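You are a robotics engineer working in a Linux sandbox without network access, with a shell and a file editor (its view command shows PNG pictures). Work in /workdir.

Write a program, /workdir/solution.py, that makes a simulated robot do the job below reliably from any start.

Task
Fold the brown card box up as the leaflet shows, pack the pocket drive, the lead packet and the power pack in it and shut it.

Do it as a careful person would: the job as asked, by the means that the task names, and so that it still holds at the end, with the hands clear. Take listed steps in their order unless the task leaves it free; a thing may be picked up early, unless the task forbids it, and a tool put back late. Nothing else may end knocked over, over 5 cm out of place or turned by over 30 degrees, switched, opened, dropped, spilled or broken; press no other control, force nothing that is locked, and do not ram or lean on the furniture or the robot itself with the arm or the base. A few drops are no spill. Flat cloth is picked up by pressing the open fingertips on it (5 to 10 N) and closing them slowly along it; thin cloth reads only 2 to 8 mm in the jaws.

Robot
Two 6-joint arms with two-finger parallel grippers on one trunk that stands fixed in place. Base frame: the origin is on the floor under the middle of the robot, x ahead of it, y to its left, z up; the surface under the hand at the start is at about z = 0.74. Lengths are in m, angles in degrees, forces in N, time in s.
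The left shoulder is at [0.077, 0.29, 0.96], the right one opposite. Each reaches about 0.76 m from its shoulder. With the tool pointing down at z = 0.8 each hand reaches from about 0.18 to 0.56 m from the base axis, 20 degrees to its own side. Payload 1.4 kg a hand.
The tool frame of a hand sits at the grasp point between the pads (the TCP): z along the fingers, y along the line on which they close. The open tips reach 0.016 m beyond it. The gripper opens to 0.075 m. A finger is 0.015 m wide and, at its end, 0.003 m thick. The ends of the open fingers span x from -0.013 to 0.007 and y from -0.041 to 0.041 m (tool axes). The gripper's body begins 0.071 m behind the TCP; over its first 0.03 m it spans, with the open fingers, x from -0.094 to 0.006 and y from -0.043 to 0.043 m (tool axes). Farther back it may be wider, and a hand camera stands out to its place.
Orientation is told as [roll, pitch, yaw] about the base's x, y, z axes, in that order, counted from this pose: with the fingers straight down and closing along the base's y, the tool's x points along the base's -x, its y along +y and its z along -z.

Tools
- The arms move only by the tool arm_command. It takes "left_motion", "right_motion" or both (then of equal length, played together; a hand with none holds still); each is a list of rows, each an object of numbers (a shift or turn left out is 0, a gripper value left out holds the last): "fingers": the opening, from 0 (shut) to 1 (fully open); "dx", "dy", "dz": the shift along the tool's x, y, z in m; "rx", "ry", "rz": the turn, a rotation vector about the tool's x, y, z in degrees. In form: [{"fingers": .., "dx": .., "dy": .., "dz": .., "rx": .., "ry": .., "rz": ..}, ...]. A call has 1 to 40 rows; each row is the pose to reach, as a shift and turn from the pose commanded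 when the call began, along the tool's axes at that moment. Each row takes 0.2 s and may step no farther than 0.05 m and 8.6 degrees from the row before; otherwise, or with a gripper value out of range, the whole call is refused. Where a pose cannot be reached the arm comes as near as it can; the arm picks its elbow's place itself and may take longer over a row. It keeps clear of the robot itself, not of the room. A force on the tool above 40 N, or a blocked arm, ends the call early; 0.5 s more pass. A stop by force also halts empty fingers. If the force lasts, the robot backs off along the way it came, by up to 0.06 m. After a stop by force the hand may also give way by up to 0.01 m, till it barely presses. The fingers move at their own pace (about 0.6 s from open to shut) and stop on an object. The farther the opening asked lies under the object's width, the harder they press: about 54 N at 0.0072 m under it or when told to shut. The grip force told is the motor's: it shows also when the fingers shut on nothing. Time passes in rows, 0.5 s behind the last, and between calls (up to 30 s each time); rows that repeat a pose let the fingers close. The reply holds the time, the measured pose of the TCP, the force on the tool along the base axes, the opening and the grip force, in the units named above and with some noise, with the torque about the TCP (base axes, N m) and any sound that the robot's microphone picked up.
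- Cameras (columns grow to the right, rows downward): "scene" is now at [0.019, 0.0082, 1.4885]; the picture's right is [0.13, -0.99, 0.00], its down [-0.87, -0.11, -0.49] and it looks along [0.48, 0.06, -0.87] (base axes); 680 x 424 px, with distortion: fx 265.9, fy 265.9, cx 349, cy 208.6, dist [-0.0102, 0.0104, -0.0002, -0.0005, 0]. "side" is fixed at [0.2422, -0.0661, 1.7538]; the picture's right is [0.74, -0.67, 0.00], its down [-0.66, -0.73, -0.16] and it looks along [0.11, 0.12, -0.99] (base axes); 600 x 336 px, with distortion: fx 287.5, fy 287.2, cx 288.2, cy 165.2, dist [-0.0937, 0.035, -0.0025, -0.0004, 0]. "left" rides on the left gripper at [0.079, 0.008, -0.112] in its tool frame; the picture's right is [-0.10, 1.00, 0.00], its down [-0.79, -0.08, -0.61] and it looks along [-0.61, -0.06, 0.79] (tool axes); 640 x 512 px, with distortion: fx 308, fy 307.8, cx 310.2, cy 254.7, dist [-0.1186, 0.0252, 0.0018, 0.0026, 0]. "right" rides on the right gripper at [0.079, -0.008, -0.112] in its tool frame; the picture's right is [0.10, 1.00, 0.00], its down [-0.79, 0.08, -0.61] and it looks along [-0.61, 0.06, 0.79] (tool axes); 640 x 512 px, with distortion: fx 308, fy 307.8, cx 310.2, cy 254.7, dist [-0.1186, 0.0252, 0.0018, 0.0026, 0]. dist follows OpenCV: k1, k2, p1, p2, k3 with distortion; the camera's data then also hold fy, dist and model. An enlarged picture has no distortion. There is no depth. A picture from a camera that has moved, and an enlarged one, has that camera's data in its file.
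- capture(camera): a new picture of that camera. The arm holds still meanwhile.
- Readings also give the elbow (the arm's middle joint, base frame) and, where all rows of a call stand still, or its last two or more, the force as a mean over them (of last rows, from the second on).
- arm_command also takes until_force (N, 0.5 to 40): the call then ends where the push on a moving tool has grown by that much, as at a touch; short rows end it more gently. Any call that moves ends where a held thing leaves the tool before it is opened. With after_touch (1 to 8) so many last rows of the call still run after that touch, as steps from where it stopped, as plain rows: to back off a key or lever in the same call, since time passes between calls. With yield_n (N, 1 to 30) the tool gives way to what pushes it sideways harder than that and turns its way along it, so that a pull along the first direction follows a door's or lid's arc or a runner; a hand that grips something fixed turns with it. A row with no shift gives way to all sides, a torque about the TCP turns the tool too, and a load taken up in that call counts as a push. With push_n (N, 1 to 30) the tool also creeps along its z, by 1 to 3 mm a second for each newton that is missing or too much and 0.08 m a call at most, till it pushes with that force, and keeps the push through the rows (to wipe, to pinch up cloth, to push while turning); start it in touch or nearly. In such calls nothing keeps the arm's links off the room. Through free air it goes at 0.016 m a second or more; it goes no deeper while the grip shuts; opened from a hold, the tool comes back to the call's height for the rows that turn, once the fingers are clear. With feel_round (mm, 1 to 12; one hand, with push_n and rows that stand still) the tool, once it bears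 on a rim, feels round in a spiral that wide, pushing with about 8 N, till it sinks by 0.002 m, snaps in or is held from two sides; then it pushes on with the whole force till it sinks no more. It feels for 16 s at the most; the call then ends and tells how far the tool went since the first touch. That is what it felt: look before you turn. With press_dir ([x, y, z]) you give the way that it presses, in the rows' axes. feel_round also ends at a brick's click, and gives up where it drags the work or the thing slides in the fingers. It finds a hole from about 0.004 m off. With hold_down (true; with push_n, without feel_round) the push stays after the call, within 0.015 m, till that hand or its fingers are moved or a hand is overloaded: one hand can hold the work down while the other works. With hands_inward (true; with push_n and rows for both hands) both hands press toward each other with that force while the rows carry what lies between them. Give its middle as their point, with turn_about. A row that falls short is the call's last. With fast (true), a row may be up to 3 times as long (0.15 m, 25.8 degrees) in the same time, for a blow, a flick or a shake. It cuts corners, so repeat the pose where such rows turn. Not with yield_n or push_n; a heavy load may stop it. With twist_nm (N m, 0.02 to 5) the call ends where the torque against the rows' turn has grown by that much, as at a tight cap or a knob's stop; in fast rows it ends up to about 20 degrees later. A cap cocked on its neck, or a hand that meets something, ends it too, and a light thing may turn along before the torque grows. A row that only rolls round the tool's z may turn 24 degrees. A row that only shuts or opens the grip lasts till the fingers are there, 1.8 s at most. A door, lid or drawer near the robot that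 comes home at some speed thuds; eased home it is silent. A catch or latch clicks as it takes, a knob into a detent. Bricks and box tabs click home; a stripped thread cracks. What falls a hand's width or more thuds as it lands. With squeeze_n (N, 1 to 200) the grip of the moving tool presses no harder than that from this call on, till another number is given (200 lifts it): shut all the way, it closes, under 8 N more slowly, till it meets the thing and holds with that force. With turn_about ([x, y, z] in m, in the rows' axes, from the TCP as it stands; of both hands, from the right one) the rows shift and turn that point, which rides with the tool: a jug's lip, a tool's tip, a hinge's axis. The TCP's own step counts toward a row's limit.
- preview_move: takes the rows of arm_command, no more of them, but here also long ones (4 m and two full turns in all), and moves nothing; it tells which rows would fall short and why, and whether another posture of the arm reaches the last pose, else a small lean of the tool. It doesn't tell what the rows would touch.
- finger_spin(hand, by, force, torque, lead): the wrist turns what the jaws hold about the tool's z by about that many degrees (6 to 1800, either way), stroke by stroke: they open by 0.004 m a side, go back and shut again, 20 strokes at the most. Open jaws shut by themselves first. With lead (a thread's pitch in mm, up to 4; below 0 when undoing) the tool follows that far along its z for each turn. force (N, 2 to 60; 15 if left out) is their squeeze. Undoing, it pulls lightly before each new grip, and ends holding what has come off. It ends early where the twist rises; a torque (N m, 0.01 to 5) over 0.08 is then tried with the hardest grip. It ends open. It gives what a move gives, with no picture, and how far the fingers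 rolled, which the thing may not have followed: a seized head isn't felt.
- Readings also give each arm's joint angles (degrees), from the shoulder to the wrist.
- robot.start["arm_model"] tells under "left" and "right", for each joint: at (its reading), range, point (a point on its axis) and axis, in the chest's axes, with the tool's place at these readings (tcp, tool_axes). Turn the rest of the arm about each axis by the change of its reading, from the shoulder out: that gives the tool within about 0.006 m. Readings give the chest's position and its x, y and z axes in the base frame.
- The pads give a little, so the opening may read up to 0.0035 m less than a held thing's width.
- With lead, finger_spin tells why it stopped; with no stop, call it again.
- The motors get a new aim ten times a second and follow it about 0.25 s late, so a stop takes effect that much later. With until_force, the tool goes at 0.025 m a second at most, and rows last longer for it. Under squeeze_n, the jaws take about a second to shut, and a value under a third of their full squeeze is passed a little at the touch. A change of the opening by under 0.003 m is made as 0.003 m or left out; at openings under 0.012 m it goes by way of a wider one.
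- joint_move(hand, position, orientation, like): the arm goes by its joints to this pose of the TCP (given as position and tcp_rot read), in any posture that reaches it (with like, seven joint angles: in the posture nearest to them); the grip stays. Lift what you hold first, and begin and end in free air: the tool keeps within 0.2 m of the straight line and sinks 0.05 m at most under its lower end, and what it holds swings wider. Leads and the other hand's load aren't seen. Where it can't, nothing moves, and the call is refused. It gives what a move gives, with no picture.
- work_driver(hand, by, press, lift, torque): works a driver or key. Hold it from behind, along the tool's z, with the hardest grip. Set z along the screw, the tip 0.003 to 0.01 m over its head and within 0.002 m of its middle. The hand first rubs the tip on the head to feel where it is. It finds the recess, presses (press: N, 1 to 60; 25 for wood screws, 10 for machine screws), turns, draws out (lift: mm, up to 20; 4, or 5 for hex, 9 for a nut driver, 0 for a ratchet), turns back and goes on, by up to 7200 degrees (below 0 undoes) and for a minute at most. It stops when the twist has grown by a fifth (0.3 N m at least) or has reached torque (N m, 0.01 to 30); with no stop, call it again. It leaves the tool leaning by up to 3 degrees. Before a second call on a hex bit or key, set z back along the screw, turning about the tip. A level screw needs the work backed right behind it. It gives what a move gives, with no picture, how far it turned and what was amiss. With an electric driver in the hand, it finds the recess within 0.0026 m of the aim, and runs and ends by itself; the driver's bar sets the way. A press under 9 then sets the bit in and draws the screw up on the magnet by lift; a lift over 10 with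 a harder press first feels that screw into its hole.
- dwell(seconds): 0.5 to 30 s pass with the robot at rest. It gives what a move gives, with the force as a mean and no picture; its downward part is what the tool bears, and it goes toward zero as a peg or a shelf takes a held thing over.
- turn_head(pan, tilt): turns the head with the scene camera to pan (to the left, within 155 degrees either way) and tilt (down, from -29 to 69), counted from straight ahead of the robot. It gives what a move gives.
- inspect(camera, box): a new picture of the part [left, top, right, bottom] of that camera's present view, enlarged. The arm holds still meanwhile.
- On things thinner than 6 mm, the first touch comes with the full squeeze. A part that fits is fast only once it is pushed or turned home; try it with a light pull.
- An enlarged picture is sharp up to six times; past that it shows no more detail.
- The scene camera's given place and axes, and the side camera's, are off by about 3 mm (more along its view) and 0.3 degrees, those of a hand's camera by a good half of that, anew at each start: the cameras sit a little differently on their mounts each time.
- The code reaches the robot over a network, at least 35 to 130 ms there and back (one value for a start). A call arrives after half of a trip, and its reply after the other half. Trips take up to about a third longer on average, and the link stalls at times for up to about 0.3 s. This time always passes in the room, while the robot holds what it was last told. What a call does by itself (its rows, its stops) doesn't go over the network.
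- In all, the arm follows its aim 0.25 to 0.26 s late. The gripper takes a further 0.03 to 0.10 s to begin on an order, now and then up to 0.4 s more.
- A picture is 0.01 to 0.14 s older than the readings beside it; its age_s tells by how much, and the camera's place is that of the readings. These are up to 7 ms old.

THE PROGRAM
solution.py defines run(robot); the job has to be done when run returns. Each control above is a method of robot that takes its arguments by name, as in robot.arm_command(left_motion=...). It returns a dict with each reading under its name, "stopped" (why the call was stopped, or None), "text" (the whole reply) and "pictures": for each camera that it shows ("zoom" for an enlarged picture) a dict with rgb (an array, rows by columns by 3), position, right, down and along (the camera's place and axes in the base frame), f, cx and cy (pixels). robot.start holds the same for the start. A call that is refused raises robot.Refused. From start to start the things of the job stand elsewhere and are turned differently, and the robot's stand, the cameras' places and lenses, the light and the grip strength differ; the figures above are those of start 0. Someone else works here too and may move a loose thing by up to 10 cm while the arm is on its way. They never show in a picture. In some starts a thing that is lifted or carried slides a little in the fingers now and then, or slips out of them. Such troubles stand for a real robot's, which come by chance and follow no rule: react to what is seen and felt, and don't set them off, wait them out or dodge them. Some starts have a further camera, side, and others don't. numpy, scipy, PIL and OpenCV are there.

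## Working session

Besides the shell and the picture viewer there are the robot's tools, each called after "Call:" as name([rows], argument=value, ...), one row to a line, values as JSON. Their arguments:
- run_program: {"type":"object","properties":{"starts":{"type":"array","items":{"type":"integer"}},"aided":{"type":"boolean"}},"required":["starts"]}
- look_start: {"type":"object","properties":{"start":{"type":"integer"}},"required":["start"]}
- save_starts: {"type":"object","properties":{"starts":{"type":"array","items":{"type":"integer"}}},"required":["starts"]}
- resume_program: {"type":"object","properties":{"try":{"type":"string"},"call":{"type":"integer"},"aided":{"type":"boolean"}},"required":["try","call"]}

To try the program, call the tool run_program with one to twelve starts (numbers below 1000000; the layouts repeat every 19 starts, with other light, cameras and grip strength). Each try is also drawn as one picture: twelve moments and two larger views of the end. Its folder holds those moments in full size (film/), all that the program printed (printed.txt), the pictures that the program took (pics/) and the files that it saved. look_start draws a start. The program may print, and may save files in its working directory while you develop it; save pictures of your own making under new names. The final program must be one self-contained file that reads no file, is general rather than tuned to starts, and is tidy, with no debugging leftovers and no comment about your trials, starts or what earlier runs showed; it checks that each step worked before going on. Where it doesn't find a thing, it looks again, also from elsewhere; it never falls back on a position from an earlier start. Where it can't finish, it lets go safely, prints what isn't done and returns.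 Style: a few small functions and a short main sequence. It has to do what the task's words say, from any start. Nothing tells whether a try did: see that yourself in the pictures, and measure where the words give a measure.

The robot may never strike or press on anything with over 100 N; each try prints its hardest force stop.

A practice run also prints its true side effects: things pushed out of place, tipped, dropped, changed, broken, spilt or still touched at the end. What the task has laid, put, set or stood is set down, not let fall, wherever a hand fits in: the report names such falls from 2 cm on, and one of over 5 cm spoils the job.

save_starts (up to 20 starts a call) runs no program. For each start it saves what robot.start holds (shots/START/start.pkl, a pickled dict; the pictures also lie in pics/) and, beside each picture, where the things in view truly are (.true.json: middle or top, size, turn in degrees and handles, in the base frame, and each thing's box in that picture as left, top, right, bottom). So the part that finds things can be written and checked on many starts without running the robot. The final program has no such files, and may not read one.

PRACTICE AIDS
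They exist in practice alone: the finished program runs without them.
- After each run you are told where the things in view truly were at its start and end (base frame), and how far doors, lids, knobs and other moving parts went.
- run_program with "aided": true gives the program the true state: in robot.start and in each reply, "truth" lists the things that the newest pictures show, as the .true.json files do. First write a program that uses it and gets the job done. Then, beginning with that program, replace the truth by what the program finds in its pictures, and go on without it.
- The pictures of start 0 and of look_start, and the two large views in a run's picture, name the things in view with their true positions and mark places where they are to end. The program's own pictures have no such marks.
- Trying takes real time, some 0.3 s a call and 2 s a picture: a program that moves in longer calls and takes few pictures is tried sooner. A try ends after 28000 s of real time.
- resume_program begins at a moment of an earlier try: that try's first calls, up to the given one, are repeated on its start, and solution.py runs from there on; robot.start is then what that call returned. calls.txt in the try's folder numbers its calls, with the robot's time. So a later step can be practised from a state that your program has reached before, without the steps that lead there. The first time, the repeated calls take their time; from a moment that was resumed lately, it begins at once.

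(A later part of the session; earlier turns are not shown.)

```bash
cd /workdir; python3 - <<'E'
import json,glob
allT={}
for i in range(19):
    T={}
    for f in glob.glob(f'shots/{i}/pics/*.true.json'):
        for t in json.load(open(f))['things']: T[t['name']]=t
    s=f'{i:2d} '
    for n in ['brown card box','pocket drive','lead packet','power pack']:
        t=T.get(n)
        s+= f" | {t['centre'][:2]} {t['yaw']:.0f}" if t else ' | none'
    print(s, T['brown card box']['size'], T['brown card box']['centre'][2])
    for n in T: allT.setdefault(n,(i,T[n]))
for n,(i,t) in allT.items(): print(i,{k:v for k,v in t.items() if k!='box'})
E
cat > solution.py <<'E'
import numpy as np
def run(robot):
    up=[{"dz":-0.02*k,"dy":0.02*k} for k in range(1,9)]
    dn=[{"dz":-0.02*k,"dy":-0.02*k} for k in range(1,9)]
    r=robot.arm_command(left_motion=up,right_motion=dn)
    print(r['text']); print(r.keys()); print(r['pictures'].keys())
    print(r.get('truth'))
    r=robot.capture(camera='scene')
    print(r['text']); print(r.keys())
    r=robot.inspect(camera='scene',box=[305,40,460,160])
    print(r['text']); print({k:v for k,v in r['pictures']['zoom'].items() if k!='rgb'}, r['pictures']['zoom']['rgb'].shape)
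    robot.inspect(camera='scene',box=[315,55,385,110])
    robot.inspect(camera='scene',box=[380,55,455,110])
    robot.inspect(camera='scene',box=[315,85,385,150])
    robot.inspect(camera='scene',box=[375,85,450,155])
    robot.inspect(camera='scene',box=[270,145,470,300])
    robot.inspect(camera='side',box=[220,90,400,240])
E
```

```text
 0  | [0.368, 0.021] -106 | [0.368, -0.213] 147 | [0.513, -0.221] 63 | [0.315, 0.229] -51 [0.193, 0.148, 0.003] 0.741
 1  | [0.32, 0.042] -101 | [0.287, -0.222] -3 | [0.518, -0.22] -65 | [0.487, 0.214] -108 [0.193, 0.148, 0.003] 0.741
 2  | [0.31, -0.031] -88 | [0.456, -0.272] -26 | [0.261, -0.271] -156 | [0.306, 0.197] 28 [0.193, 0.148, 0.003] 0.741
 3  | [0.48, -0.101] -102 | [0.373, -0.311] -56 | [0.541, -0.316] -178 | [0.539, 0.113] -101 [0.193, 0.148, 0.003] 0.741
 4  | [0.384, -0.019] -116 | [0.323, -0.254] 142 | [0.544, -0.293] 152 | [0.31, 0.201] 44 [0.193, 0.148, 0.003] 0.741
 5  | [0.39, -0.028] -98 | [0.297, -0.254] 151 | [0.495, -0.249] 161 | [0.561, 0.122] 55 [0.193, 0.148, 0.003] 0.741
 6  | [0.307, 0.045] -101 | [0.267, -0.172] -70 | [0.569, -0.171] 143 | [0.44, 0.293] -90 [0.193, 0.148, 0.003] 0.741
 7  | [0.429, -0.025] -69 | [0.4, -0.261] -93 | [0.604, -0.241] -12 | [0.528, 0.193] 78 [0.193, 0.148, 0.003] 0.741
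 8  | [0.309, 0.044] -100 | [0.259, -0.159] 73 | [0.39, -0.148] 44 | [0.381, 0.279] 152 [0.193, 0.148, 0.003] 0.741
 9  | [0.342, -0.055] -105 | [0.334, -0.317] -153 | [0.471, -0.325] 11 | [0.466, 0.149] -114 [0.193, 0.148, 0.003] 0.741
10  | [0.404, -0.036] -99 | [0.446, -0.271] 13 | [0.593, -0.271] 115 | [0.457, 0.172] 177 [0.193, 0.148, 0.003] 0.741
11  | [0.336, -0.066] -71 | [0.392, -0.264] 155 | [0.59, -0.226] 131 | [0.328, 0.149] 16 [0.193, 0.148, 0.003] 0.741
12  | [0.329, 0.049] -72 | [0.26, -0.175] -33 | [0.534, -0.116] -37 | [0.423, 0.257] 178 [0.193, 0.148, 0.003] 0.741
13  | [0.417, 0.084] -81 | [0.426, -0.117] 98 | [0.612, -0.09] -21 | [0.603, 0.322] 16 [0.193, 0.148, 0.003] 0.741
14  | [0.368, -0.008] -77 | [0.405, -0.213] 89 | [0.563, -0.213] 159 | [0.357, 0.264] 2 [0.193, 0.148, 0.003] 0.741
15  | [0.327, 0.092] -72 | [0.32, -0.132] 153 | [0.472, -0.109] 47 | [0.547, 0.295] -74 [0.193, 0.148, 0.003] 0.741
16  | [0.333, 0.051] -80 | [0.261, -0.16] -172 | [0.566, -0.159] 1 | [0.407, 0.297] 83 [0.193, 0.148, 0.003] 0.741
17  | [0.342, 0.002] -83 | [0.234, -0.234] 67 | [0.496, -0.188] -28 | [0.485, 0.23] 140 [0.193, 0.148, 0.003] 0.741
18  | [0.33, -0.056] -106 | [0.289, -0.265] 51 | [0.494, -0.293] -8 | [0.521, 0.178] 22 [0.193, 0.148, 0.003] 0.741
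0 {'name': 'brown card box', 'centre': [0.368, 0.021, 0.741], 'size': [0.193, 0.148, 0.003], 'yaw': -106.0, 'tilt': 0, 'foot_top_z': [0.74, 0.743]}
0 {'name': 'pocket drive', 'centre': [0.368, -0.213, 0.748], 'size': [0.098, 0.054, 0.017], 'yaw': 147.0, 'tilt': 0, 'foot_top_z': [0.74, 0.757]}
0 {'name': 'brown card box inside', 'top': [0.37, 0.02, 0.743], 'size': [0.166, 0.111], 'yaw': -106.0}
0 {'name': 'lead packet', 'centre': [0.513, -0.221, 0.751], 'size': [0.1, 0.042, 0.022], 'yaw': 63.0, 'tilt': 0, 'foot_top_z': [0.74, 0.762]}
0 {'name': 'power pack', 'centre': [0.315, 0.229, 0.753], 'size': [0.06, 0.042, 0.026], 'yaw': -51.0, 'tilt': 0, 'foot_top_z': [0.74, 0.766]}
0 {'name': 'brown card box left front ear', 'centre': [0.307, 0.161, 0.741], 'handles': [[0.284, 0.159, 0.741]], 'moves': 'turns', 'axis': [0.28, 0.96, 0.0], 'pivot': [0.333, 0.155, 0.741], 'now': -0.0, 'shut_open': [90.0, 0.0]}
0 {'name': 'brown card box front wall', 'centre': [0.276, 0.047, 0.741], 'moves': 'turns', 'axis': [0.28, 0.96, 0.0], 'pivot': [0.297, 0.041, 0.741], 'now': -0.0, 'shut_open': [90.0, 0.0]}
0 {'name': 'brown card box wall top', 'centre': [0.252, 0.054, 0.741], 'moves': 'turns', 'axis': [0.28, 0.96, 0.0], 'pivot': [0.256, 0.053, 0.741], 'now': -0.0, 'shut_open': [90.0, 0.0]}
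0 {'name': 'brown card box left side', 'centre': [0.401, 0.134, 0.741], 'moves': 'turns', 'axis': [0.96, -0.28, 0.0], 'pivot': [0.395, 0.114, 0.741], 'now': 0.0, 'shut_open': [90.0, 0.0]}
0 {'name': 'brown card box inner wall', 'centre': [0.229, 0.061, 0.741], 'handles': [[0.216, 0.065, 0.741]], 'moves': 'turns', 'axis': [0.28, 0.96, 0.0], 'pivot': [0.249, 0.055, 0.741], 'now': 0.0, 'shut_open': [90.0, 0.0]}
0 {'name': 'brown card box right side', 'centre': [0.336, -0.093, 0.741], 'moves': 'turns', 'axis': [-0.96, 0.28, 0.0], 'pivot': [0.342, -0.072, 0.741], 'now': 0.0, 'shut_open': [90.0, 0.0]}
0 {'name': 'brown card box right back ear', 'centre': [0.427, -0.119, 0.741], 'handles': [[0.446, -0.12, 0.741]], 'moves': 'turns', 'axis': [-0.28, -0.96, 0.0], 'pivot': [0.403, -0.113, 0.741], 'now': 0.0, 'shut_open': [90.0, 0.0]}
0 {'name': 'brown card box right front ear', 'centre': [0.242, -0.065, 0.741], 'handles': [[0.223, -0.056, 0.741]], 'moves': 'turns', 'axis': [0.28, 0.96, 0.0], 'pivot': [0.268, -0.074, 0.741], 'now': -0.0, 'shut_open': [90.0, 0.0]}
0 {'name': 'brown card box left back ear', 'centre': [0.492, 0.108, 0.741], 'handles': [[0.507, 0.095, 0.741]], 'moves': 'turns', 'axis': [-0.28, -0.96, 0.0], 'pivot': [0.469, 0.115, 0.741], 'now': 0.0, 'shut_open': [90.0, 0.0]}
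0 {'name': 'brown card box right lid wing', 'centre': [0.52, -0.135, 0.741], 'handles': [[0.526, -0.148, 0.741]], 'moves': 'turns', 'axis': [-0.96, 0.28, 0.0], 'pivot': [0.522, -0.119, 0.741], 'now': 0.0, 'shut_open': [90.0, 0.0]}
0 {'name': 'brown card box back wall', 'centre': [0.46, -0.006, 0.741], 'moves': 'turns', 'axis': [-0.28, -0.96, 0.0], 'pivot': [0.44, 0.0, 0.741], 'now': -0.0, 'shut_open': [90.0, 0.0]}
3 {'name': 'blue usb plug', 'centre': [0.35, 0.228, 0.744], 'size': [0.016, 0.009, 0.044], 'yaw': -90.0, 'tilt': 90, 'foot_top_z': [0.74, 0.749]}
3 {'name': 'red usb plug', 'centre': [0.35, 0.27, 0.744], 'size': [0.016, 0.009, 0.044], 'yaw': -90.0, 'tilt': 90, 'foot_top_z': [0.74, 0.749]}
3 {'name': 'blue usb lead', 'centre': [0.505, 0.215, 0.743], 'corners': [[0.371, 0.228, 0.744], [0.639, 0.228, 0.744], [0.639, 0.228, 0.744], [0.371, 0.228, 0.744]], 'top_z': 0.745}
6 {'name': 'brown card box left lid wing', 'centre': [0.513, 0.115, 0.741], 'handles': [[0.525, 0.123, 0.741]], 'moves': 'turns', 'axis': [0.98, -0.19, 0.0], 'pivot': [0.507, 0.099, 0.741], 'now': 0.0, 'shut_open': [90.0, 0.0]}
6 {'name': 'brown card box lid', 'centre': [0.489, 0.009, 0.741], 'moves': 'turns', 'axis': [-0.19, -0.98, 0.0], 'pivot': [0.421, 0.023, 0.741], 'now': 0.0, 'shut_open': [90.0, 0.0]}
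9 {'name': 'drive bank', 'centre': [0.412, 0.4, 0.785], 'size': [0.176, 0.124, 0.09], 'yaw': -90.0, 'tilt': 0, 'foot_top_z': [0.74, 0.83]}
9 {'name': 'usb hub', 'centre': [0.273, 0.4, 0.764], 'size': [0.176, 0.09, 0.048], 'yaw': -90.0, 'tilt': 0, 'foot_top_z': [0.74, 0.788]}
9 {'name': 'red usb lead', 'centre': [0.355, 0.257, 0.743], 'corners': [[0.221, 0.27, 0.744], [0.489, 0.27, 0.744], [0.489, 0.27, 0.744], [0.221, 0.27, 0.744]], 'top_z': 0.745}
```

Call:
run_program(starts=[0], aided=true)

```text
start 0: the program ran to its end; ended at 2 s after 9 calls; force stops 0; side effects: none; picture: runs/002_start0/film.png
truly, at the start (base frame, m): brown card box middle [0.368, 0.021, 0.741], turned -106.0 degrees; pocket drive middle [0.368, -0.213, 0.748], turned 147.0 degrees; brown card box inside top [0.37, 0.02, 0.743], turned -106.0 degrees; lead packet middle [0.513, -0.221, 0.751], turned 63.0 degrees; power pack middle [0.315, 0.229, 0.753], turned -51.0 degrees; brown card box left front ear middle [0.307, 0.161, 0.741], turned to -0.0 degrees (shut 90.0, open 0.0); brown card box front wall middle [0.276, 0.047, 0.741], turned to -0.0 degrees (shut 90.0, open 0.0); brown card box wall top middle [0.252, 0.054, 0.741], turned to -0.0 degrees (shut 90.0, open 0.0); brown card box left side middle [0.401, 0.134, 0.741], turned to 0.0 degrees (shut 90.0, open 0.0); brown card box inner wall middle [0.229, 0.061, 0.741], turned to 0.0 degrees (shut 90.0, open 0.0); brown card box right side middle [0.336, -0.093, 0.741], turned to 0.0 degrees (shut 90.0, open 0.0); brown card box right back ear middle [0.427, -0.119, 0.741], turned to 0.0 degrees (shut 90.0, open 0.0); brown card box right front ear middle [0.242, -0.065, 0.741], turned to -0.0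 degrees (shut 90.0, open 0.0); brown card box left back ear middle [0.492, 0.108, 0.741], turned to 0.0 degrees (shut 90.0, open 0.0); brown card box right lid wing middle [0.52, -0.135, 0.741], turned to 0.0 degrees (shut 90.0, open 0.0); brown card box back wall middle [0.46, -0.006, 0.741], turned to -0.0 degrees (shut 90.0, open 0.0)
truly, at the end (base frame, m): brown card box middle [0.368, 0.021, 0.741], turned -106.0 degrees; pocket drive middle [0.368, -0.213, 0.748], turned 147.0 degrees; brown card box inside top [0.37, 0.02, 0.743], turned -106.0 degrees; lead packet middle [0.513, -0.221, 0.751], turned 63.0 degrees; power pack middle [0.315, 0.229, 0.753], turned -51.0 degrees; brown card box left front ear middle [0.307, 0.161, 0.741], turned to -0.0 degrees (shut 90.0, open 0.0); brown card box left side middle [0.401, 0.134, 0.741], turned to 0.0 degrees (shut 90.0, open 0.0); blue usb plug middle [0.25, 0.328, 0.744], turned -90.0 degrees; blue usb lead middle [0.405, 0.315, 0.743]; red usb plug middle [0.25, 0.37, 0.744], turned -90.0 degrees; brown card box wall top middle [0.252, 0.054, 0.741], turned to -0.0 degrees (shut 90.0, open 0.0); brown card box front wall middle [0.276, 0.047, 0.741], turned to -0.0 degrees (shut 90.0, open 0.0); brown card box inner wall middle [0.229, 0.061, 0.741], turned to 0.0 degrees (shut 90.0, open 0.0); red usb lead middle [0.405, 0.357, 0.743]; brown card box right back ear middle [0.427, -0.119, 0.741], turned to 0.0 degrees (shut 90.0, open 0.0); brown card box right side middle [0.336, -0.093, 0.741], turned to 0.0 degrees (shut 90.0, open 0.0)
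truly, parts that move: brown card box left front ear turns from 90 (shut) to 0 (open) degrees: -0 at the start, -0 to -0 on the way, -0 at the end; brown card box front wall turns from 90 (shut) to 0 (open) degrees: -0 at the start, -0 to -0 on the way, -0 at the end; brown card box wall top turns from 90 (shut) to 0 (open) degrees: -0 at the start, -0 to -0 on the way, -0 at the end; brown card box left side turns from 90 (shut) to 0 (open) degrees: 0 at the start, 0 to 0 on the way, 0 at the end; brown card box inner wall turns from 90 (shut) to 0 (open) degrees: 0 at the start, 0 to 0 on the way, 0 at the end; brown card box right side turns from 90 (shut) to 0 (open) degrees: 0 at the start, 0 to 0 on the way, 0 at the end; brown card box right back ear turns from 90 (shut) to 0 (open) degrees: 0 at the start, 0 to 0 on the way, 0 at the end; brown card box right front ear turns from 90 (shut) to 0 (open) degrees: -0 at the start, -0 to -0 on the way, -0 at the end
026], 'yaw': -51.0, 'tilt': 0, 'foot_top_z': [0.74, 0.766]}, {'name': 'brown card box left front ear', 'centre': [0.307, 0.161, 0.741], 'handles': [[0.284, 0.159, 0.741]], 'moves': 'turns', 'axis': [0.28, 0.96, 0.0], 'pivot': [0.333, 0.155, 0.741], 'now': -0.0, 'shut_open': [90.0, 0.0]}, {'name': 'brown card box left side', 'centre': [0.401, 0.134, 0.741], 'moves': 'turns', 'axis': [0.96, -0.28, 0.0], 'pivot': [0.395, 0.114, 0.741], 'now': 0.0, 'shut_open': [90.0, 0.0]}, {'name': 'blue usb plug', 'centre': [0.25, 0.328, 0.744], 'size': [0.016, 0.009, 0.044], 'yaw': -90.0, 'tilt': 90, 'foot_top_z': [0.74, 0.749]}, {'name': 'blue usb lead', 'centre': [0.405, 0.315, 0.743], 'corners': [[0.271, 0.328, 0.744], [0.539, 0.328, 0.744], [0.539, 0.328, 0.744], [0.271, 0.328, 0.744]], 'top_z': 0.745}, {'name': 'red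 usb plug', 'centre': [0.25, 0.37, 0.744], 'size': [0.016, 0.009, 0.044], 'yaw': -90.0, 'tilt': 90, 'foot_top_z': [0.74, 0.749]}, {'name': 'brown card box wall top', 'centre': [0.252, 0.054, 0.741], 'moves': 'turns', 'axis': [0.28, 0.96, 0.0], 'pivot': [0.256, 0.053, 0.741], 'now': -0.0, 'shut_open': [90.0, 0.0]}, {'name': 'brown card box front wall', 'centre': [0.276, 0.047, 0.741], 'moves': 'turns', 'axis': [0.28, 0.96, 0.0], 'pivot': [0.297, 0.041, 0.741], 'now': -0.0, 'shut_open': [90.0, 0.0]}, {'name': 'brown card box inner wall', 'centre': [0.229, 0.061, 0.741], 'handles': [[0.216, 0.065, 0.741]], 'moves': 'turns', 'axis': [0.28, 0.96, 0.0], 'pivot': [0.249, 0.055, 0.741], 'now': 0.0, 'shut_open': [90.0, 0.0]}, {'name': 'red usb lead', 'centre': [0.405, 0.357, 0.743], 'corners': [[0.271, 0.37, 0.744], [0.539, 0.37, 0.744], [0.539, 0.37, 0.744], [0.271, 0.37, 0.744]], 'top_z': 0.745}, {'name': 'brown card box right back ear', 'centre': [0.427, -0.119, 0.741], 'handles': [[0.446, -0.12, 0.741]], 'moves': 'turns', 'axis': [-0.28, -0.96, 0.0], 'pivot': [0.403, -0.113, 0.741], 'now': 0.0, 'shut_open': [90.0, 0.0]}, {'name': 'brown card box right side', 'centre': [0.336, -0.093, 0.741], 'moves': 'turns', 'axis': [-0.96, 0.28, 0.0], 'pivot': [0.342, -0.072, 0.741], 'now': 0.0, 'shut_open': [90.0, 0.0]}]
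taken
dict_keys(['stopped', 'text', 'taken', 'truth', 'pictures'])
3.52 times; it has an f, cx and cy of its own
{'position': array([0.019 , 0.0082, 1.4885]), 'right': array([ 0.1256, -0.9921,  0.    ]), 'down': array([-0.8675, -0.1098, -0.4852]), 'along': array([ 0.4814,  0.0609, -0.8744]), 'f': 935.2, 'cx': 221.5, 'cy': 594.4, 'age_s': 0.106} (423, 680, 3)
```

```bash
cd /workdir; ls -R runs/002_start0; cat runs/002_start0/calls.txt; head -c 1500 runs/002_start0/printed.txt; python3 - <<'E'
import cv2,glob,numpy as np
fs=sorted(glob.glob('runs/002_start0/pics/*zoom*.png'))
print(fs)
ims=[cv2.imread(f) for f in fs]
print([i.shape for i in ims])
cv2.imwrite('/tmp/a.png',np.vstack([np.hstack(ims[1:3]),np.hstack(ims[3:5])]))
E
```

```text
runs/002_start0:
calls.txt
film
film.png
pics
printed.txt
solution.py

runs/002_start0/film:
00_0s.png
01_0s.png
02_0s.png
03_2s.png
04_2s.png
05_2s.png
06_2s.png
07_2s.png
08_2s.png
09_2s.png
10_2s.png
11_2s.png

runs/002_start0/pics:
000_left.json
000_left.png
000_right.json
000_right.png
000_scene.json
000_scene.png
000_side.json
000_side.png
002_scene.json
002_scene.png
003_zoom.json
003_zoom.png
004_zoom.json
004_zoom.png
005_zoom.json
005_zoom.png
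006_zoom.json
006_zoom.png
007_zoom.json
007_zoom.png
008_zoom.json
008_zoom.png
009_zoom.json
009_zoom.png
1 1.6 s arm_command
2 1.6 s capture
3 1.7 s inspect
4 1.8 s inspect
5 1.8 s inspect
6 1.9 s inspect
7 2.0 s inspect
8 2.0 s inspect
9 2.1 s inspect
t: 1.6
left_position: [0.3061, 0.2158, 1.03]
left_tcp_rot: [0.5, 0.2, 0.0]
left_contact_force: [0.4, 0.1, -1.0]
left_torque: [-0.03, -0.02, -0.01]
left_width: 0.075
left_gripper_force: 0.0
left_joint angles: [16.4, 7.9, 0.0, 84.8, 87.7, 90.4, 16.3]
left_elbow: [0.1139, 0.2841, 1.222]
left hand out of reach, approached as far as the arm can: row 5 (row 5: joint 4 at its end (1 is at the shoulder); short by 0.027 m and 0.0 degrees)
right_position: [0.3411, -0.2813, 1.0288]
right_tcp_rot: [0.1, -0.3, -0.1]
right_contact_force: [-2.4, 0.1, -1.6]
right_torque: [-0.01, -0.03, 0.0]
right_width: 0.075
right_gripper_force: 0.0
right_joint angles: [3.3, 12.6, 0.0, 79.3, 87.8, 89.9, 3.3]
right_elbow: [0.1372, -0.2958, 1.2182]
right hand out of reach, approached as far as the arm can: row 5 (row 5: joint 4 at its end (1 is at the shoulder); short by 0.028 m and 0.0 degrees)
left joints allow a turn about the tool's z of: [140.0, -100.0]
right joints allow a turn about the tool's z of: [120.0, -120.0]
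chest position: [-0.0002, -0.0, 0.9599]
chest axes: [[1.0, 0.0, 0.0], [0.0, 1.0, 0.0], [0.0, 0.0, 1.0]]
head pan, tilt: [7.2, 61.0]
dict_keys(['stopped', 'text', 't', 'left_position', 'left_tcp_rot', 'left_contact_force', 'left_torque', 'left_width', 'left_gripper_force', 'left_joint angles', 'left_elbow', 'left hand out of reach, approached as far as the arm can', 'right_position', 'right_tcp_rot', 'right_contact_force', 'right_torque', 'right_width', 'right_gripper_force', 'right_joint ang['runs/002_start0/pics/003_zoom.png', 'runs/002_start0/pics/004_zoom.png', 'runs/002_start0/pics/005_zoom.png', 'runs/002_start0/pics/006_zoom.png', 'runs/002_start0/pics/007_zoom.png', 'runs/002_start0/pics/008_zoom.png', 'runs/002_start0/pics/009_zoom.png']
[(423, 680, 3), (423, 680, 3), (423, 680, 3), (423, 680, 3), (423, 680, 3), (423, 680, 3), (332, 600, 3)]
```

View /tmp/a.png

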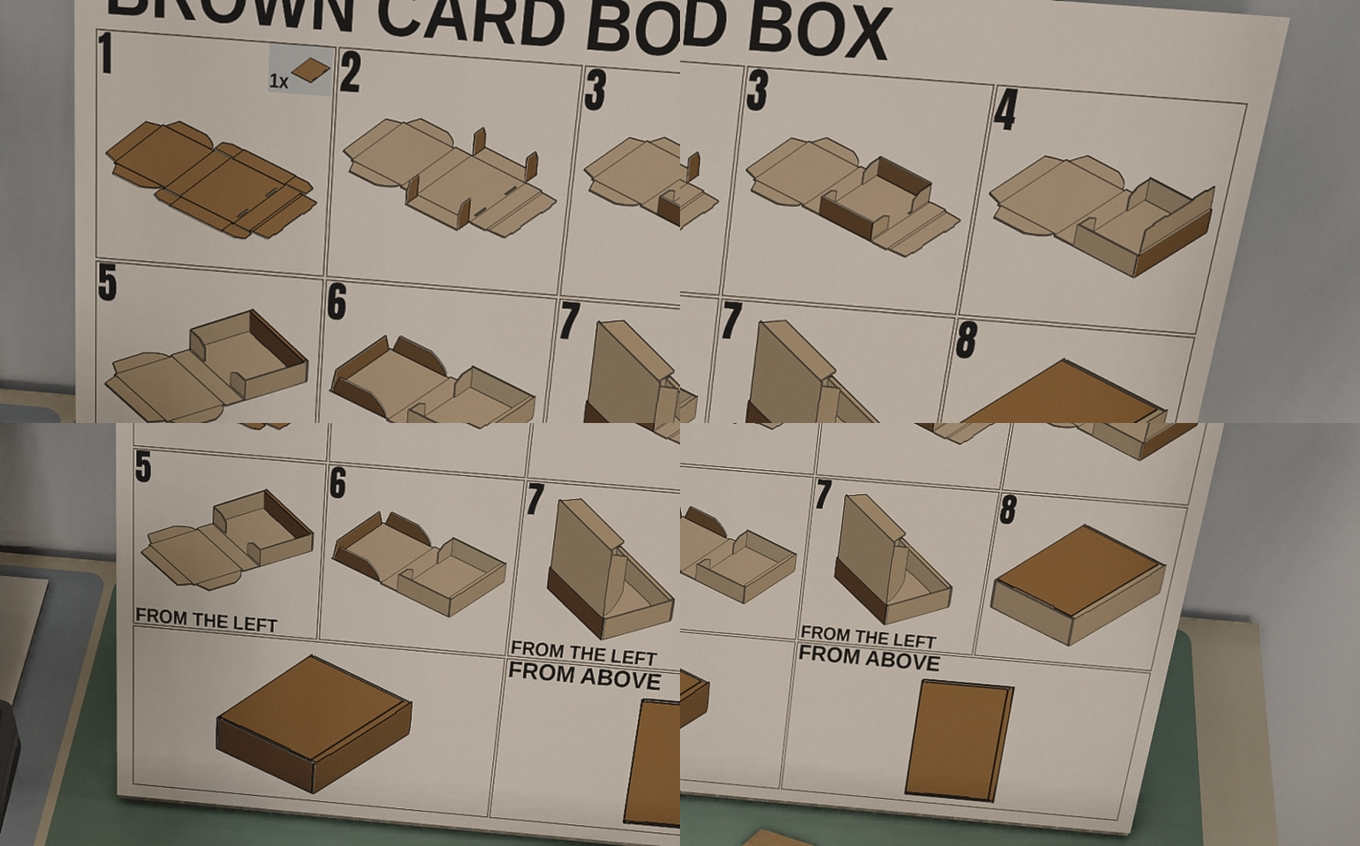

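View /workdir/runs/002_start0/pics/008_zoom.png

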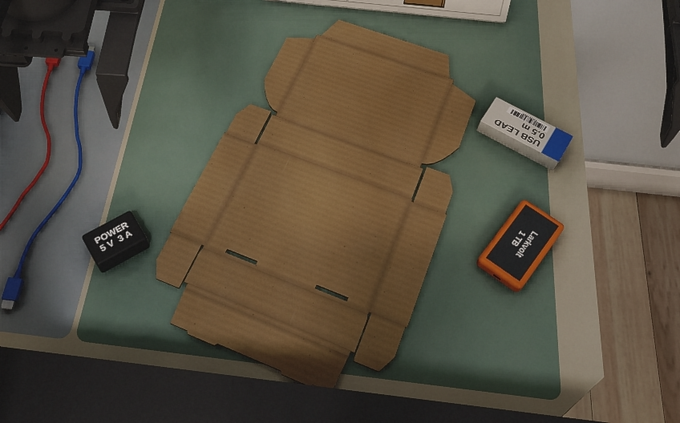

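View /workdir/runs/002_start0/film.png

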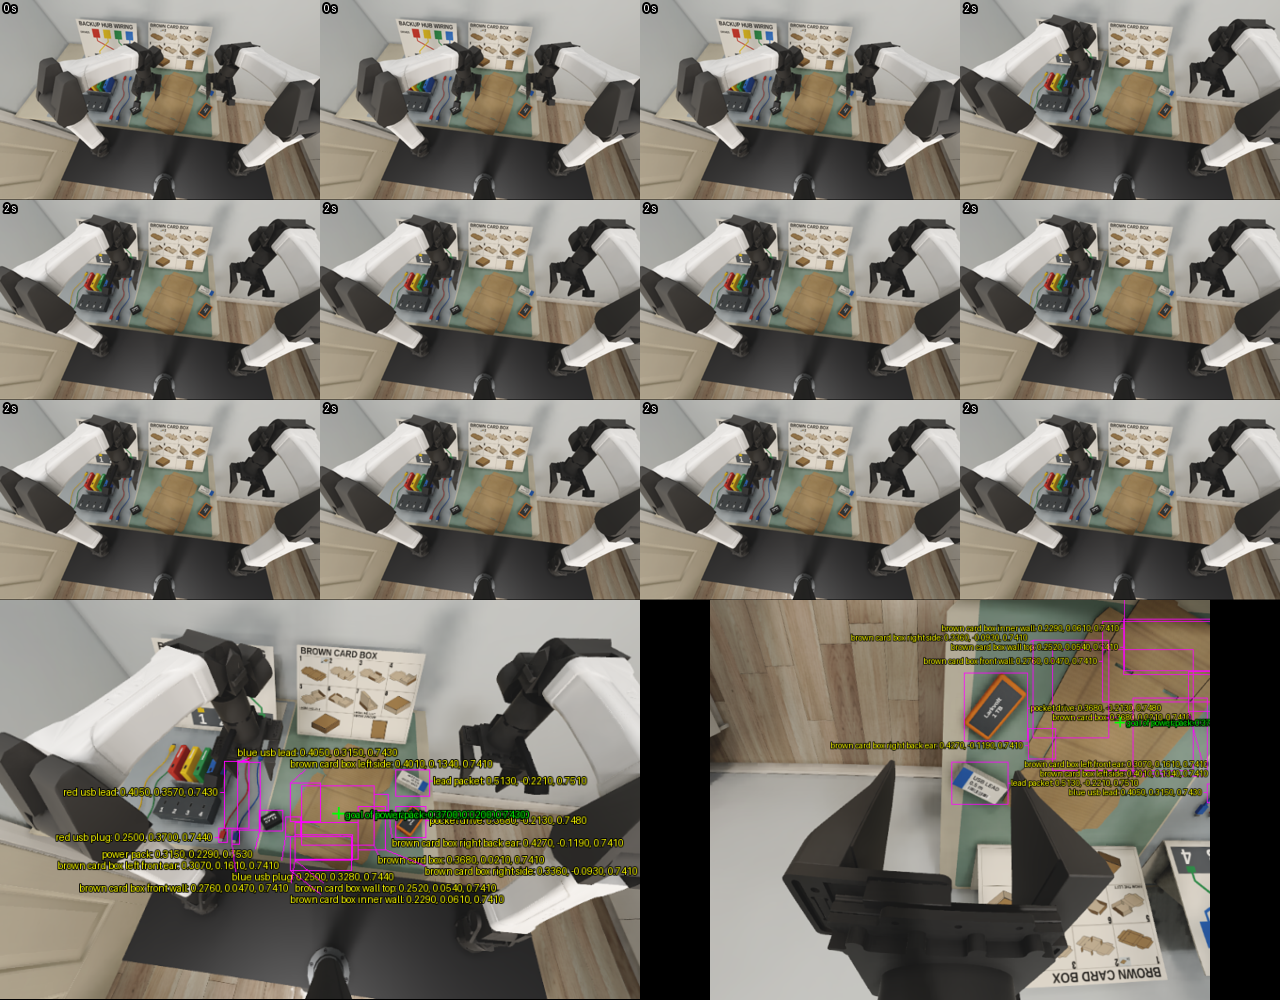

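```bash
cd /workdir; mkdir -p dev; cat > dev/base.py <<'E'
import numpy as np, cv2, pickle, os, sys, time
from scipy.spatial.transform import Rotation as Rot
R0 = np.diag([-1., 1., -1.])
def rot(axis, deg):
    a = {'x':[1,0,0],'y':[0,1,0],'z':[0,0,1]}[axis] if isinstance(axis,str) else axis
    a=np.asarray(a,float)
    return Rot.from_rotvec(np.radians(deg)*a/np.linalg.norm(a)).as_matrix()
def rpy_to_R(rpy): return Rot.from_euler('xyz', rpy, degrees=True).as_matrix() @ R0
def R_to_rpy(R): return Rot.from_matrix(R @ R0.T).as_euler('xyz', degrees=True)
def T(R=np.eye(3), p=(0,0,0)):
    M=np.eye(4); M[:3,:3]=R; M[:3,3]=p; return M
def inv(M): return T(M[:3,:3].T, -M[:3,:3].T@M[:3,3])
def app(M,P): return np.asarray(P,float)@M[:3,:3].T+M[:3,3]
def cam_pose(p): return T(np.array([p['right'],p['down'],p['along']],float).T, p['position'])
def project(p, P, M=None):
    M = cam_pose(p) if M is None else M
    c=(np.asarray(P,float)-M[:3,3])@M[:3,:3]
    x,y=c[...,0]/c[...,2],c[...,1]/c[...,2]
    if p.get('dist') is not None:
        k1,k2,p1,p2,k3=p['dist']; r=x*x+y*y; g=1+r*(k1+r*(k2+r*k3))
        x,y=x*g+2*p1*x*y+p2*(r+2*x*x), y*g+p1*(r+2*y*y)+2*p2*x*y
    return np.stack([p['f']*x+p['cx'], p.get('fy',p['f'])*y+p['cy']],-1)
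def load_pic(path):
    import json
    p=json.load(open(path[:-4]+'.json')); p['rgb']=cv2.imread(path)[:,:,::-1].copy(); return p
def rectify(p, B, z, ur, vr, res, M=None):
    u=np.arange(ur[1],ur[0],-res); v=np.arange(vr[1],vr[0],-res)
    U,V=np.meshgrid(u,v,indexing='ij')
    q=project(p, app(B,np.stack([U,V,np.full_like(U,z)],-1)),M).astype(np.float32)
    return cv2.remap(p['rgb'],q[...,0],q[...,1],cv2.INTER_CUBIC)
E
cat > solution.py <<'E'
import numpy as np, os
def run(robot):
    print(os.getcwd(), os.listdir('.'), os.path.exists('/workdir/dev/base.py'))
    try: print(os.listdir('/workdir'))
    except Exception as e: print(e)
    r=robot.preview_move(left_motion=[{"dx":-0.4}]); print(r['text'])
    r=robot.preview_move(left_motion=[{"dx":0.0}]); print(r['text'])
    r=robot.arm_command(left_motion=[{"dz":-0.01*k,"dy":0.04*k} for k in range(1,5)],right_motion=[{"dz":-0.01*k,"dy":-0.04*k} for k in range(1,5)])
    print(r['pictures'].keys())
    for b in ([225,150,345,225],[300,150,420,225],[225,210,345,285],[300,210,420,285],[225,250,345,325],[300,250,420,325]):
        b=[b[0]+15,b[1]-15,b[2]+15,b[3]-15]
        robot.inspect(camera='scene',box=b)
    r=robot.joint_move(hand='left',position=[0.36,0.1,0.9],orientation=[-80,0,0]); print(r['text'])
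    robot.capture(camera='scene')
    robot.capture(camera='side')
E
```

```text
(no output)
```

Call:
run_program(starts=[13])

```text
start 13: the program ran to its end; ended at 4 s after 12 calls; force stops 0; side effects: none; picture: runs/003_start13/film.png
truly, at the start (base frame, m): brown card box middle [0.417, 0.084, 0.741], turned -81.0 degrees; pocket drive middle [0.426, -0.117, 0.748], turned 98.0 degrees; brown card box inside top [0.419, 0.084, 0.743], turned -81.0 degrees; lead packet middle [0.612, -0.09, 0.751], turned -21.0 degrees; power pack middle [0.603, 0.322, 0.753], turned 16.0 degrees; brown card box right front ear middle [0.338, -0.048, 0.741], turned to -0.0 degrees (shut 90.0, open 0.0); brown card box left front ear middle [0.302, 0.186, 0.741], turned to -0.0 degrees (shut 90.0, open 0.0); brown card box front wall middle [0.322, 0.069, 0.741], turned to -0.0 degrees (shut 90.0, open 0.0); brown card box wall top middle [0.298, 0.065, 0.741], turned to -0.0 degrees (shut 90.0, open 0.0); brown card box inner wall middle [0.273, 0.062, 0.741], turned to 0.0 degrees (shut 90.0, open 0.0); brown card box left side middle [0.399, 0.201, 0.741], turned to 0.0 degrees (shut 90.0, open 0.0); brown card box right side middle [0.435, -0.033, 0.741], turned to 0.0 degrees (shut 90.0, open 0.0); brown card box left back ear middle [0.493, 0.215, 0.741], turned to 0.0 degrees (shut 90.0, open 0.0); brown card box back wall middle [0.512, 0.098, 0.741], turned to -0.0 degrees (shut 90.0, open 0.0); brown card box right back ear middle [0.529, -0.018, 0.741], turned to 0.0 degrees (shut 90.0, open 0.0); blue usb plug middle [0.3, 0.428, 0.744], turned -90.0 degrees
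truly, at the end (base frame, m): brown card box middle [0.417, 0.084, 0.741], turned -81.0 degrees; pocket drive middle [0.426, -0.117, 0.748], turned 98.0 degrees; brown card box inside top [0.419, 0.084, 0.743], turned -81.0 degrees; lead packet middle [0.612, -0.09, 0.751], turned -21.0 degrees; power pack middle [0.603, 0.322, 0.753], turned 16.0 degrees; brown card box front wall middle [0.322, 0.069, 0.741], turned to -0.0 degrees (shut 90.0, open 0.0); brown card box wall top middle [0.298, 0.065, 0.741], turned to -0.0 degrees (shut 90.0, open 0.0); brown card box inner wall middle [0.273, 0.062, 0.741], turned to 0.0 degrees (shut 90.0, open 0.0); brown card box left side middle [0.399, 0.201, 0.741], turned to 0.0 degrees (shut 90.0, open 0.0); brown card box left front ear middle [0.302, 0.186, 0.741], turned to -0.0 degrees (shut 90.0, open 0.0); brown card box back wall middle [0.512, 0.098, 0.741], turned to -0.0 degrees (shut 90.0, open 0.0); brown card box right side middle [0.435, -0.033, 0.741], turned to 0.0 degrees (shut 90.0, open 0.0); brown card box right front ear middle [0.338, -0.048, 0.741], turned to -0.0 degrees (shut 90.0, open 0.0); brown card box left back ear middle [0.493, 0.215, 0.741], turned to 0.0 degrees (shut 90.0, open 0.0); brown card box right back ear middle [0.529, -0.018, 0.741], turned to 0.0 degrees (shut 90.0, open 0.0); brown card box lid middle [0.601, 0.112, 0.741], turned to 0.0 degrees (shut 90.0, open 0.0)
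truly, parts that move: brown card box right front ear turns from 90 (shut) to 0 (open) degrees: -0 at the start, -0 to -0 on the way, -0 at the end; brown card box left front ear turns from 90 (shut) to 0 (open) degrees: -0 at the start, -0 to -0 on the way, -0 at the end; brown card box front wall turns from 90 (shut) to 0 (open) degrees: -0 at the start, -0 to -0 on the way, -0 at the end; brown card box wall top turns from 90 (shut) to 0 (open) degrees: -0 at the start, -0 to -0 on the way, -0 at the end; brown card box inner wall turns from 90 (shut) to 0 (open) degrees: 0 at the start, 0 to 0 on the way, 0 at the end; brown card box left side turns from 90 (shut) to 0 (open) degrees: 0 at the start, 0 to 0 on the way, 0 at the end; brown card box right side turns from 90 (shut) to 0 (open) degrees: 0 at the start, 0 to 0 on the way, 0 at the end; brown card box left back ear turns from 90 (shut) to 0 (open) degrees: 0 at the start, 0 to 0 on the way, 0 at the end
/workdir/runs/003_start13 ['.link', 'solution.py', 'printed.txt', 'pics'] True
['shots', 'solution.py', 'dev', 'pics', 'start0', 'runs']
left hand would fall short: row 1 (row 1: joint 4 at its end (1 is at the shoulder); short by 0.306 m and 0.0 degrees; no clear posture reaches the last pose from here)
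every row is in reach
dict_keys([])
t: 3.6
left_position: [0.36, 0.0997, 0.9007]
left_tcp_rot: [-79.8, -0.3, -0.2]
left_contact_force: [1.3, 1.1, 2.0]
left_torque: [0.1, -0.01, 0.08]
left_width: 0.075
left_gripper_force: 0.0
left_joint angles: [6.1, 29.5, 0.0, 125.0, -4.3, 11.8, 30.0]
left_elbow: [0.2088, 0.284, 1.19]
right_position: [0.3133, -0.2815, 1.0137]
right_tcp_rot: [-0.1, -0.1, -0.1]
right_contact_force: [1.4, 0.0, -0.6]
right_torque: [-0.02, -0.02, -0.03]
right_width: 0.075
right_gripper_force: 0.0
right_joint angles: [3.6, 6.0, 0.0, 90.7, 83.3, 90.1, 3.7]
right_elbow: [0.107, -0.2971, 1.2228]
chest position: [-0.0002, 0.0, 0.9602]
chest axes: [[1.0, 0.0, 0.0], [0.0, 1.0, 0.0], [0.0, 0.0, 1.0]]
head pan, tilt: [4.0, 58.1]
```

```bash
cd /workdir; ls runs/003_start13/pics; python3 - <<'E'
import sys; sys.path.insert(0,'dev')
from base import *
import glob
B=T(rot('z',9),[0.417,0.084,0.74])
fs=sorted(glob.glob('runs/003_start13/pics/*zoom.png'))
acc=0;w=0
for f in fs:
    p=load_pic(f)
    im=rectify(p,B,0.003,(-0.19,0.31),(-0.16,0.16),0.0004).astype(float)
    p['rgb']=np.ones_like(p['rgb'])*255
    m=(rectify(p,B,0.003,(-0.19,0.31),(-0.16,0.16),0.0004)>254).astype(float)
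    m=cv2.erode(m,np.ones((5,5)))
    acc=acc+im*m; w=w+m
im=(acc/np.maximum(w,1)).astype(np.uint8)
cv2.imwrite('/tmp/a.png',im[:,:,::-1])
E
```

```text
000_left.json
000_left.png
000_right.json
000_right.png
000_scene.json
000_scene.png
000_side.json
000_side.png
004_zoom.json
004_zoom.png
005_zoom.json
005_zoom.png
006_zoom.json
006_zoom.png
007_zoom.json
007_zoom.png
008_zoom.json
008_zoom.png
009_zoom.json
009_zoom.png
011_scene.json
011_scene.png
012_side.json
012_side.png
```

View /tmp/a.png

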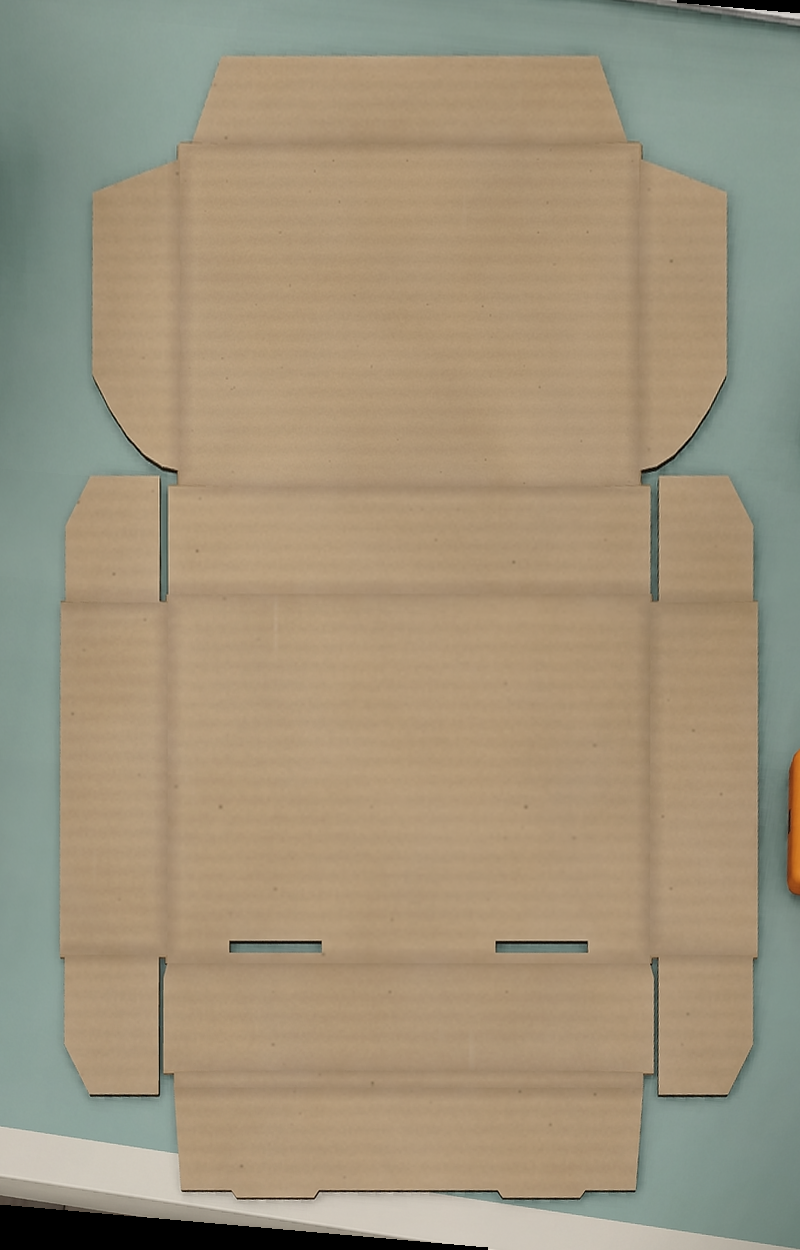

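```bash
cd /workdir
cat > dev/ctl.py <<'E'
from base import *
def read_pose(r,h): return T(rpy_to_R(r[h+'_tcp_rot']), r[h+'_position'])
def pose(p, rpy): return T(rpy_to_R(rpy), p)
def between(A,B,s):
    w=Rot.from_matrix(A[:3,:3].T@B[:3,:3]).as_rotvec()
    return T(A[:3,:3]@Rot.from_rotvec(w*s).as_matrix(), A[:3,3]+(B[:3,3]-A[:3,3])*s)
def gap(A,B):
    return np.linalg.norm(A[:3,3]-B[:3,3]), np.degrees(Rot.from_matrix(A[:3,:3].T@B[:3,:3]).magnitude())
class Ctl:
    def __init__(s,robot):
        s.robot=robot; s.r=robot.start
        s.cmd={h:read_pose(s.r,h) for h in ('left','right')}
    def go(s, step=0.04, turn=8., fingers={}, opts={}, **paths):
        paths={h:(list(p) if isinstance(p,list) else [p]) for h,p in paths.items()}
        n=len(next(iter(paths.values()))); rows={h:[] for h in paths}; cur=dict(s.cmd)
        for i in range(n):
            k=max(max(int(np.ceil(max(d/step,a/turn))),1) for d,a in (gap(cur[h],paths[h][i]) for h in paths))
            for h in paths:
                rows[h]+=[between(cur[h],paths[h][i],(j+1)/k) for j in range(k)]; cur[h]=paths[h][i]
        N=len(rows[h])
        for a in range(0,N,40):
            kw={}
            for h in paths:
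                L=[]
                for M in rows[h][a:a+40]:
                    D=inv(s.cmd[h])@M; w=Rot.from_matrix(D[:3,:3]).as_rotvec(degrees=True)
                    d=dict(zip(('dx','dy','dz','rx','ry','rz'),map(float,[*D[:3,3],*w])))
                    if h in fingers: d['fingers']=float(fingers[h])
                    L.append(d)
                kw[h+'_motion']=L
            s.r=s.robot.arm_command(**kw,**opts)
            for h in paths:
                s.cmd[h]=rows[h][min(a+39,N-1)]
                if s.r['stopped'] or any(k.startswith(h+' hand') for k in s.r):
                    print('   !',h,s.r['stopped'],[v for k,v in s.r.items() if k.startswith(h+' hand')])
                    s.cmd[h]=read_pose(s.r,h)
            if s.r['stopped']: break
        return s.r
    def jm(s,h,M):
        s.r=s.robot.joint_move(hand=h,position=M[:3,3].tolist(),orientation=R_to_rpy(M[:3,:3]).tolist()); s.cmd[h]=M; return s.r
E
cat > solution.py <<'E'
import sys; sys.path.insert(0,'/workdir/dev')
from ctl import *
def run(robot):
    c=Ctl(robot)
    c.go(left=pose([0.3,0.3,1.0],[0,0,0]),right=pose([0.3,-0.3,1.0],[0,0,0]))
    log=[]
    def shot(h,w=70):
        r=c.r; p=robot.start['pictures']['scene']
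        M=read_pose(r,h)
        for off,ww in (([ -0.01,0,-0.07],w),([0,0,-0.02],w/2.2)):
            q=project(p,app(M,off))
            z=robot.inspect(camera='scene',box=[int(q[0]-ww),int(q[1]-ww*.62),int(q[0]+ww),int(q[1]+ww*.62)])
            log.append((h,{k:v for k,v in r.items()},z['pictures']['zoom']))
    for rx,rz,f in ((0,0,1),(0,90,1),(0,90,0),(0,0,0)):
        R=rpy_to_R([-90,0,0])@rot('z',rz)
        try:
            c.jm('left',T(R,[0.40,0.02,0.95]))
        except Exception as e: print(e); continue
        c.go(left=[c.cmd['left']]*4,fingers={'left':f})
        print(c.r['left_joint angles'],c.r['left_width'])
        shot('left',85)
        log.append(('left',c.r,robot.capture(camera='left')['pictures']['left']))
    pickle.dump(log,open('log.pkl','wb'))
E
```

```text
(no output)
```

Call:
run_program(starts=[13])

```text
start 13: the program ran to its end; ended at 14 s after 21 calls; force stops 0; side effects: none; picture: runs/004_start13/film.png
truly, at the start (base frame, m): brown card box middle [0.417, 0.084, 0.741], turned -81.0 degrees; pocket drive middle [0.426, -0.117, 0.748], turned 98.0 degrees; brown card box inside top [0.419, 0.084, 0.743], turned -81.0 degrees; lead packet middle [0.612, -0.09, 0.751], turned -21.0 degrees; power pack middle [0.603, 0.322, 0.753], turned 16.0 degrees; brown card box right front ear middle [0.338, -0.048, 0.741], turned to -0.0 degrees (shut 90.0, open 0.0); brown card box left front ear middle [0.302, 0.186, 0.741], turned to -0.0 degrees (shut 90.0, open 0.0); brown card box front wall middle [0.322, 0.069, 0.741], turned to -0.0 degrees (shut 90.0, open 0.0); brown card box wall top middle [0.298, 0.065, 0.741], turned to -0.0 degrees (shut 90.0, open 0.0); brown card box inner wall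 middle [0.273, 0.062, 0.741], turned to 0.0 degrees (shut 90.0, open 0.0); brown card box left side middle [0.399, 0.201, 0.741], turned to 0.0 degrees (shut 90.0, open 0.0); brown card box right side middle [0.435, -0.033, 0.741], turned to 0.0 degrees (shut 90.0, open 0.0); brown card box left back ear middle [0.493, 0.215, 0.741], turned to 0.0 degrees (shut 90.0, open 0.0); brown card box back wall middle [0.512, 0.098, 0.741], turned to -0.0 degrees (shut 90.0, open 0.0); brown card box right back ear middle [0.529, -0.018, 0.741], turned to 0.0 degrees (shut 90.0, open 0.0); blue usb plug middle [0.3, 0.428, 0.744], turned -90.0 degrees
truly, at the end (base frame, m): brown card box middle [0.417, 0.084, 0.741], turned -81.0 degrees; pocket drive middle [0.426, -0.117, 0.748], turned 98.0 degrees; brown card box inside top [0.419, 0.084, 0.743], turned -81.0 degrees; lead packet middle [0.612, -0.09, 0.751], turned -21.0 degrees; power pack middle [0.603, 0.322, 0.753], turned 16.0 degrees; brown card box right side middle [0.435, -0.033, 0.741], turned to 0.0 degrees (shut 90.0, open 0.0); brown card box right front ear middle [0.338, -0.048, 0.741], turned to -0.0 degrees (shut 90.0, open 0.0); brown card box right back ear middle [0.529, -0.018, 0.741], turned to 0.0 degrees (shut 90.0, open 0.0); brown card box front wall middle [0.322, 0.069, 0.741], turned to -0.0 degrees (shut 90.0, open 0.0); brown card box back wall middle [0.512, 0.098, 0.741], turned to -0.0 degrees (shut 90.0, open 0.0); brown card box wall top middle [0.298, 0.065, 0.741], turned to -0.0 degrees (shut 90.0, open 0.0); brown card box inner wall middle [0.273, 0.062, 0.741], turned to 0.0 degrees (shut 90.0, open 0.0); brown card box left side middle [0.399, 0.201, 0.741], turned to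 0.0 degrees (shut 90.0, open 0.0); brown card box right lid wing middle [0.62, 0.005, 0.741], turned to 0.0 degrees (shut 90.0, open 0.0); brown card box lid middle [0.601, 0.112, 0.741], turned to 0.0 degrees (shut 90.0, open 0.0); brown card box left front ear middle [0.302, 0.186, 0.741], turned to -0.0 degrees (shut 90.0, open 0.0)
truly, parts that move: brown card box right front ear turns from 90 (shut) to 0 (open) degrees: -0 at the start, -0 to -0 on the way, -0 at the end; brown card box left front ear turns from 90 (shut) to 0 (open) degrees: -0 at the start, -0 to -0 on the way, -0 at the end; brown card box front wall turns from 90 (shut) to 0 (open) degrees: -0 at the start, -0 to -0 on the way, -0 at the end; brown card box wall top turns from 90 (shut) to 0 (open) degrees: -0 at the start, -0 to -0 on the way, -0 at the end; brown card box inner wall turns from 90 (shut) to 0 (open) degrees: 0 at the start, 0 to 0 on the way, 0 at the end; brown card box left side turns from 90 (shut) to 0 (open) degrees: 0 at the start, 0 to 0 on the way, 0 at the end; brown card box right side turns from 90 (shut) to 0 (open) degrees: 0 at the start, 0 to 0 on the way, 0 at the end; brown card box left back ear turns from 90 (shut) to 0 (open) degrees: 0 at the start, 0 to 0 on the way, 0 at the end
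[16.5, 40.0, 0.0, 121.0, -71.5, 16.8, 90.3] 0.075
solution.py:17: UserWarning: Gimbal lock detected. Setting third angle to zero since it is not possible to uniquely determine all angles.
  c.jm('left',T(R,[0.40,0.02,0.95]))
[18.4, 26.2, 0.0, 131.6, -68.1, 18.2, 0.7] 0.075
[18.4, 26.1, 0.0, 131.6, -67.9, 18.2, 0.2] 0.0
[16.5, 40.0, 0.0, 121.0, -71.2, 16.7, 90.1] 0.0
```

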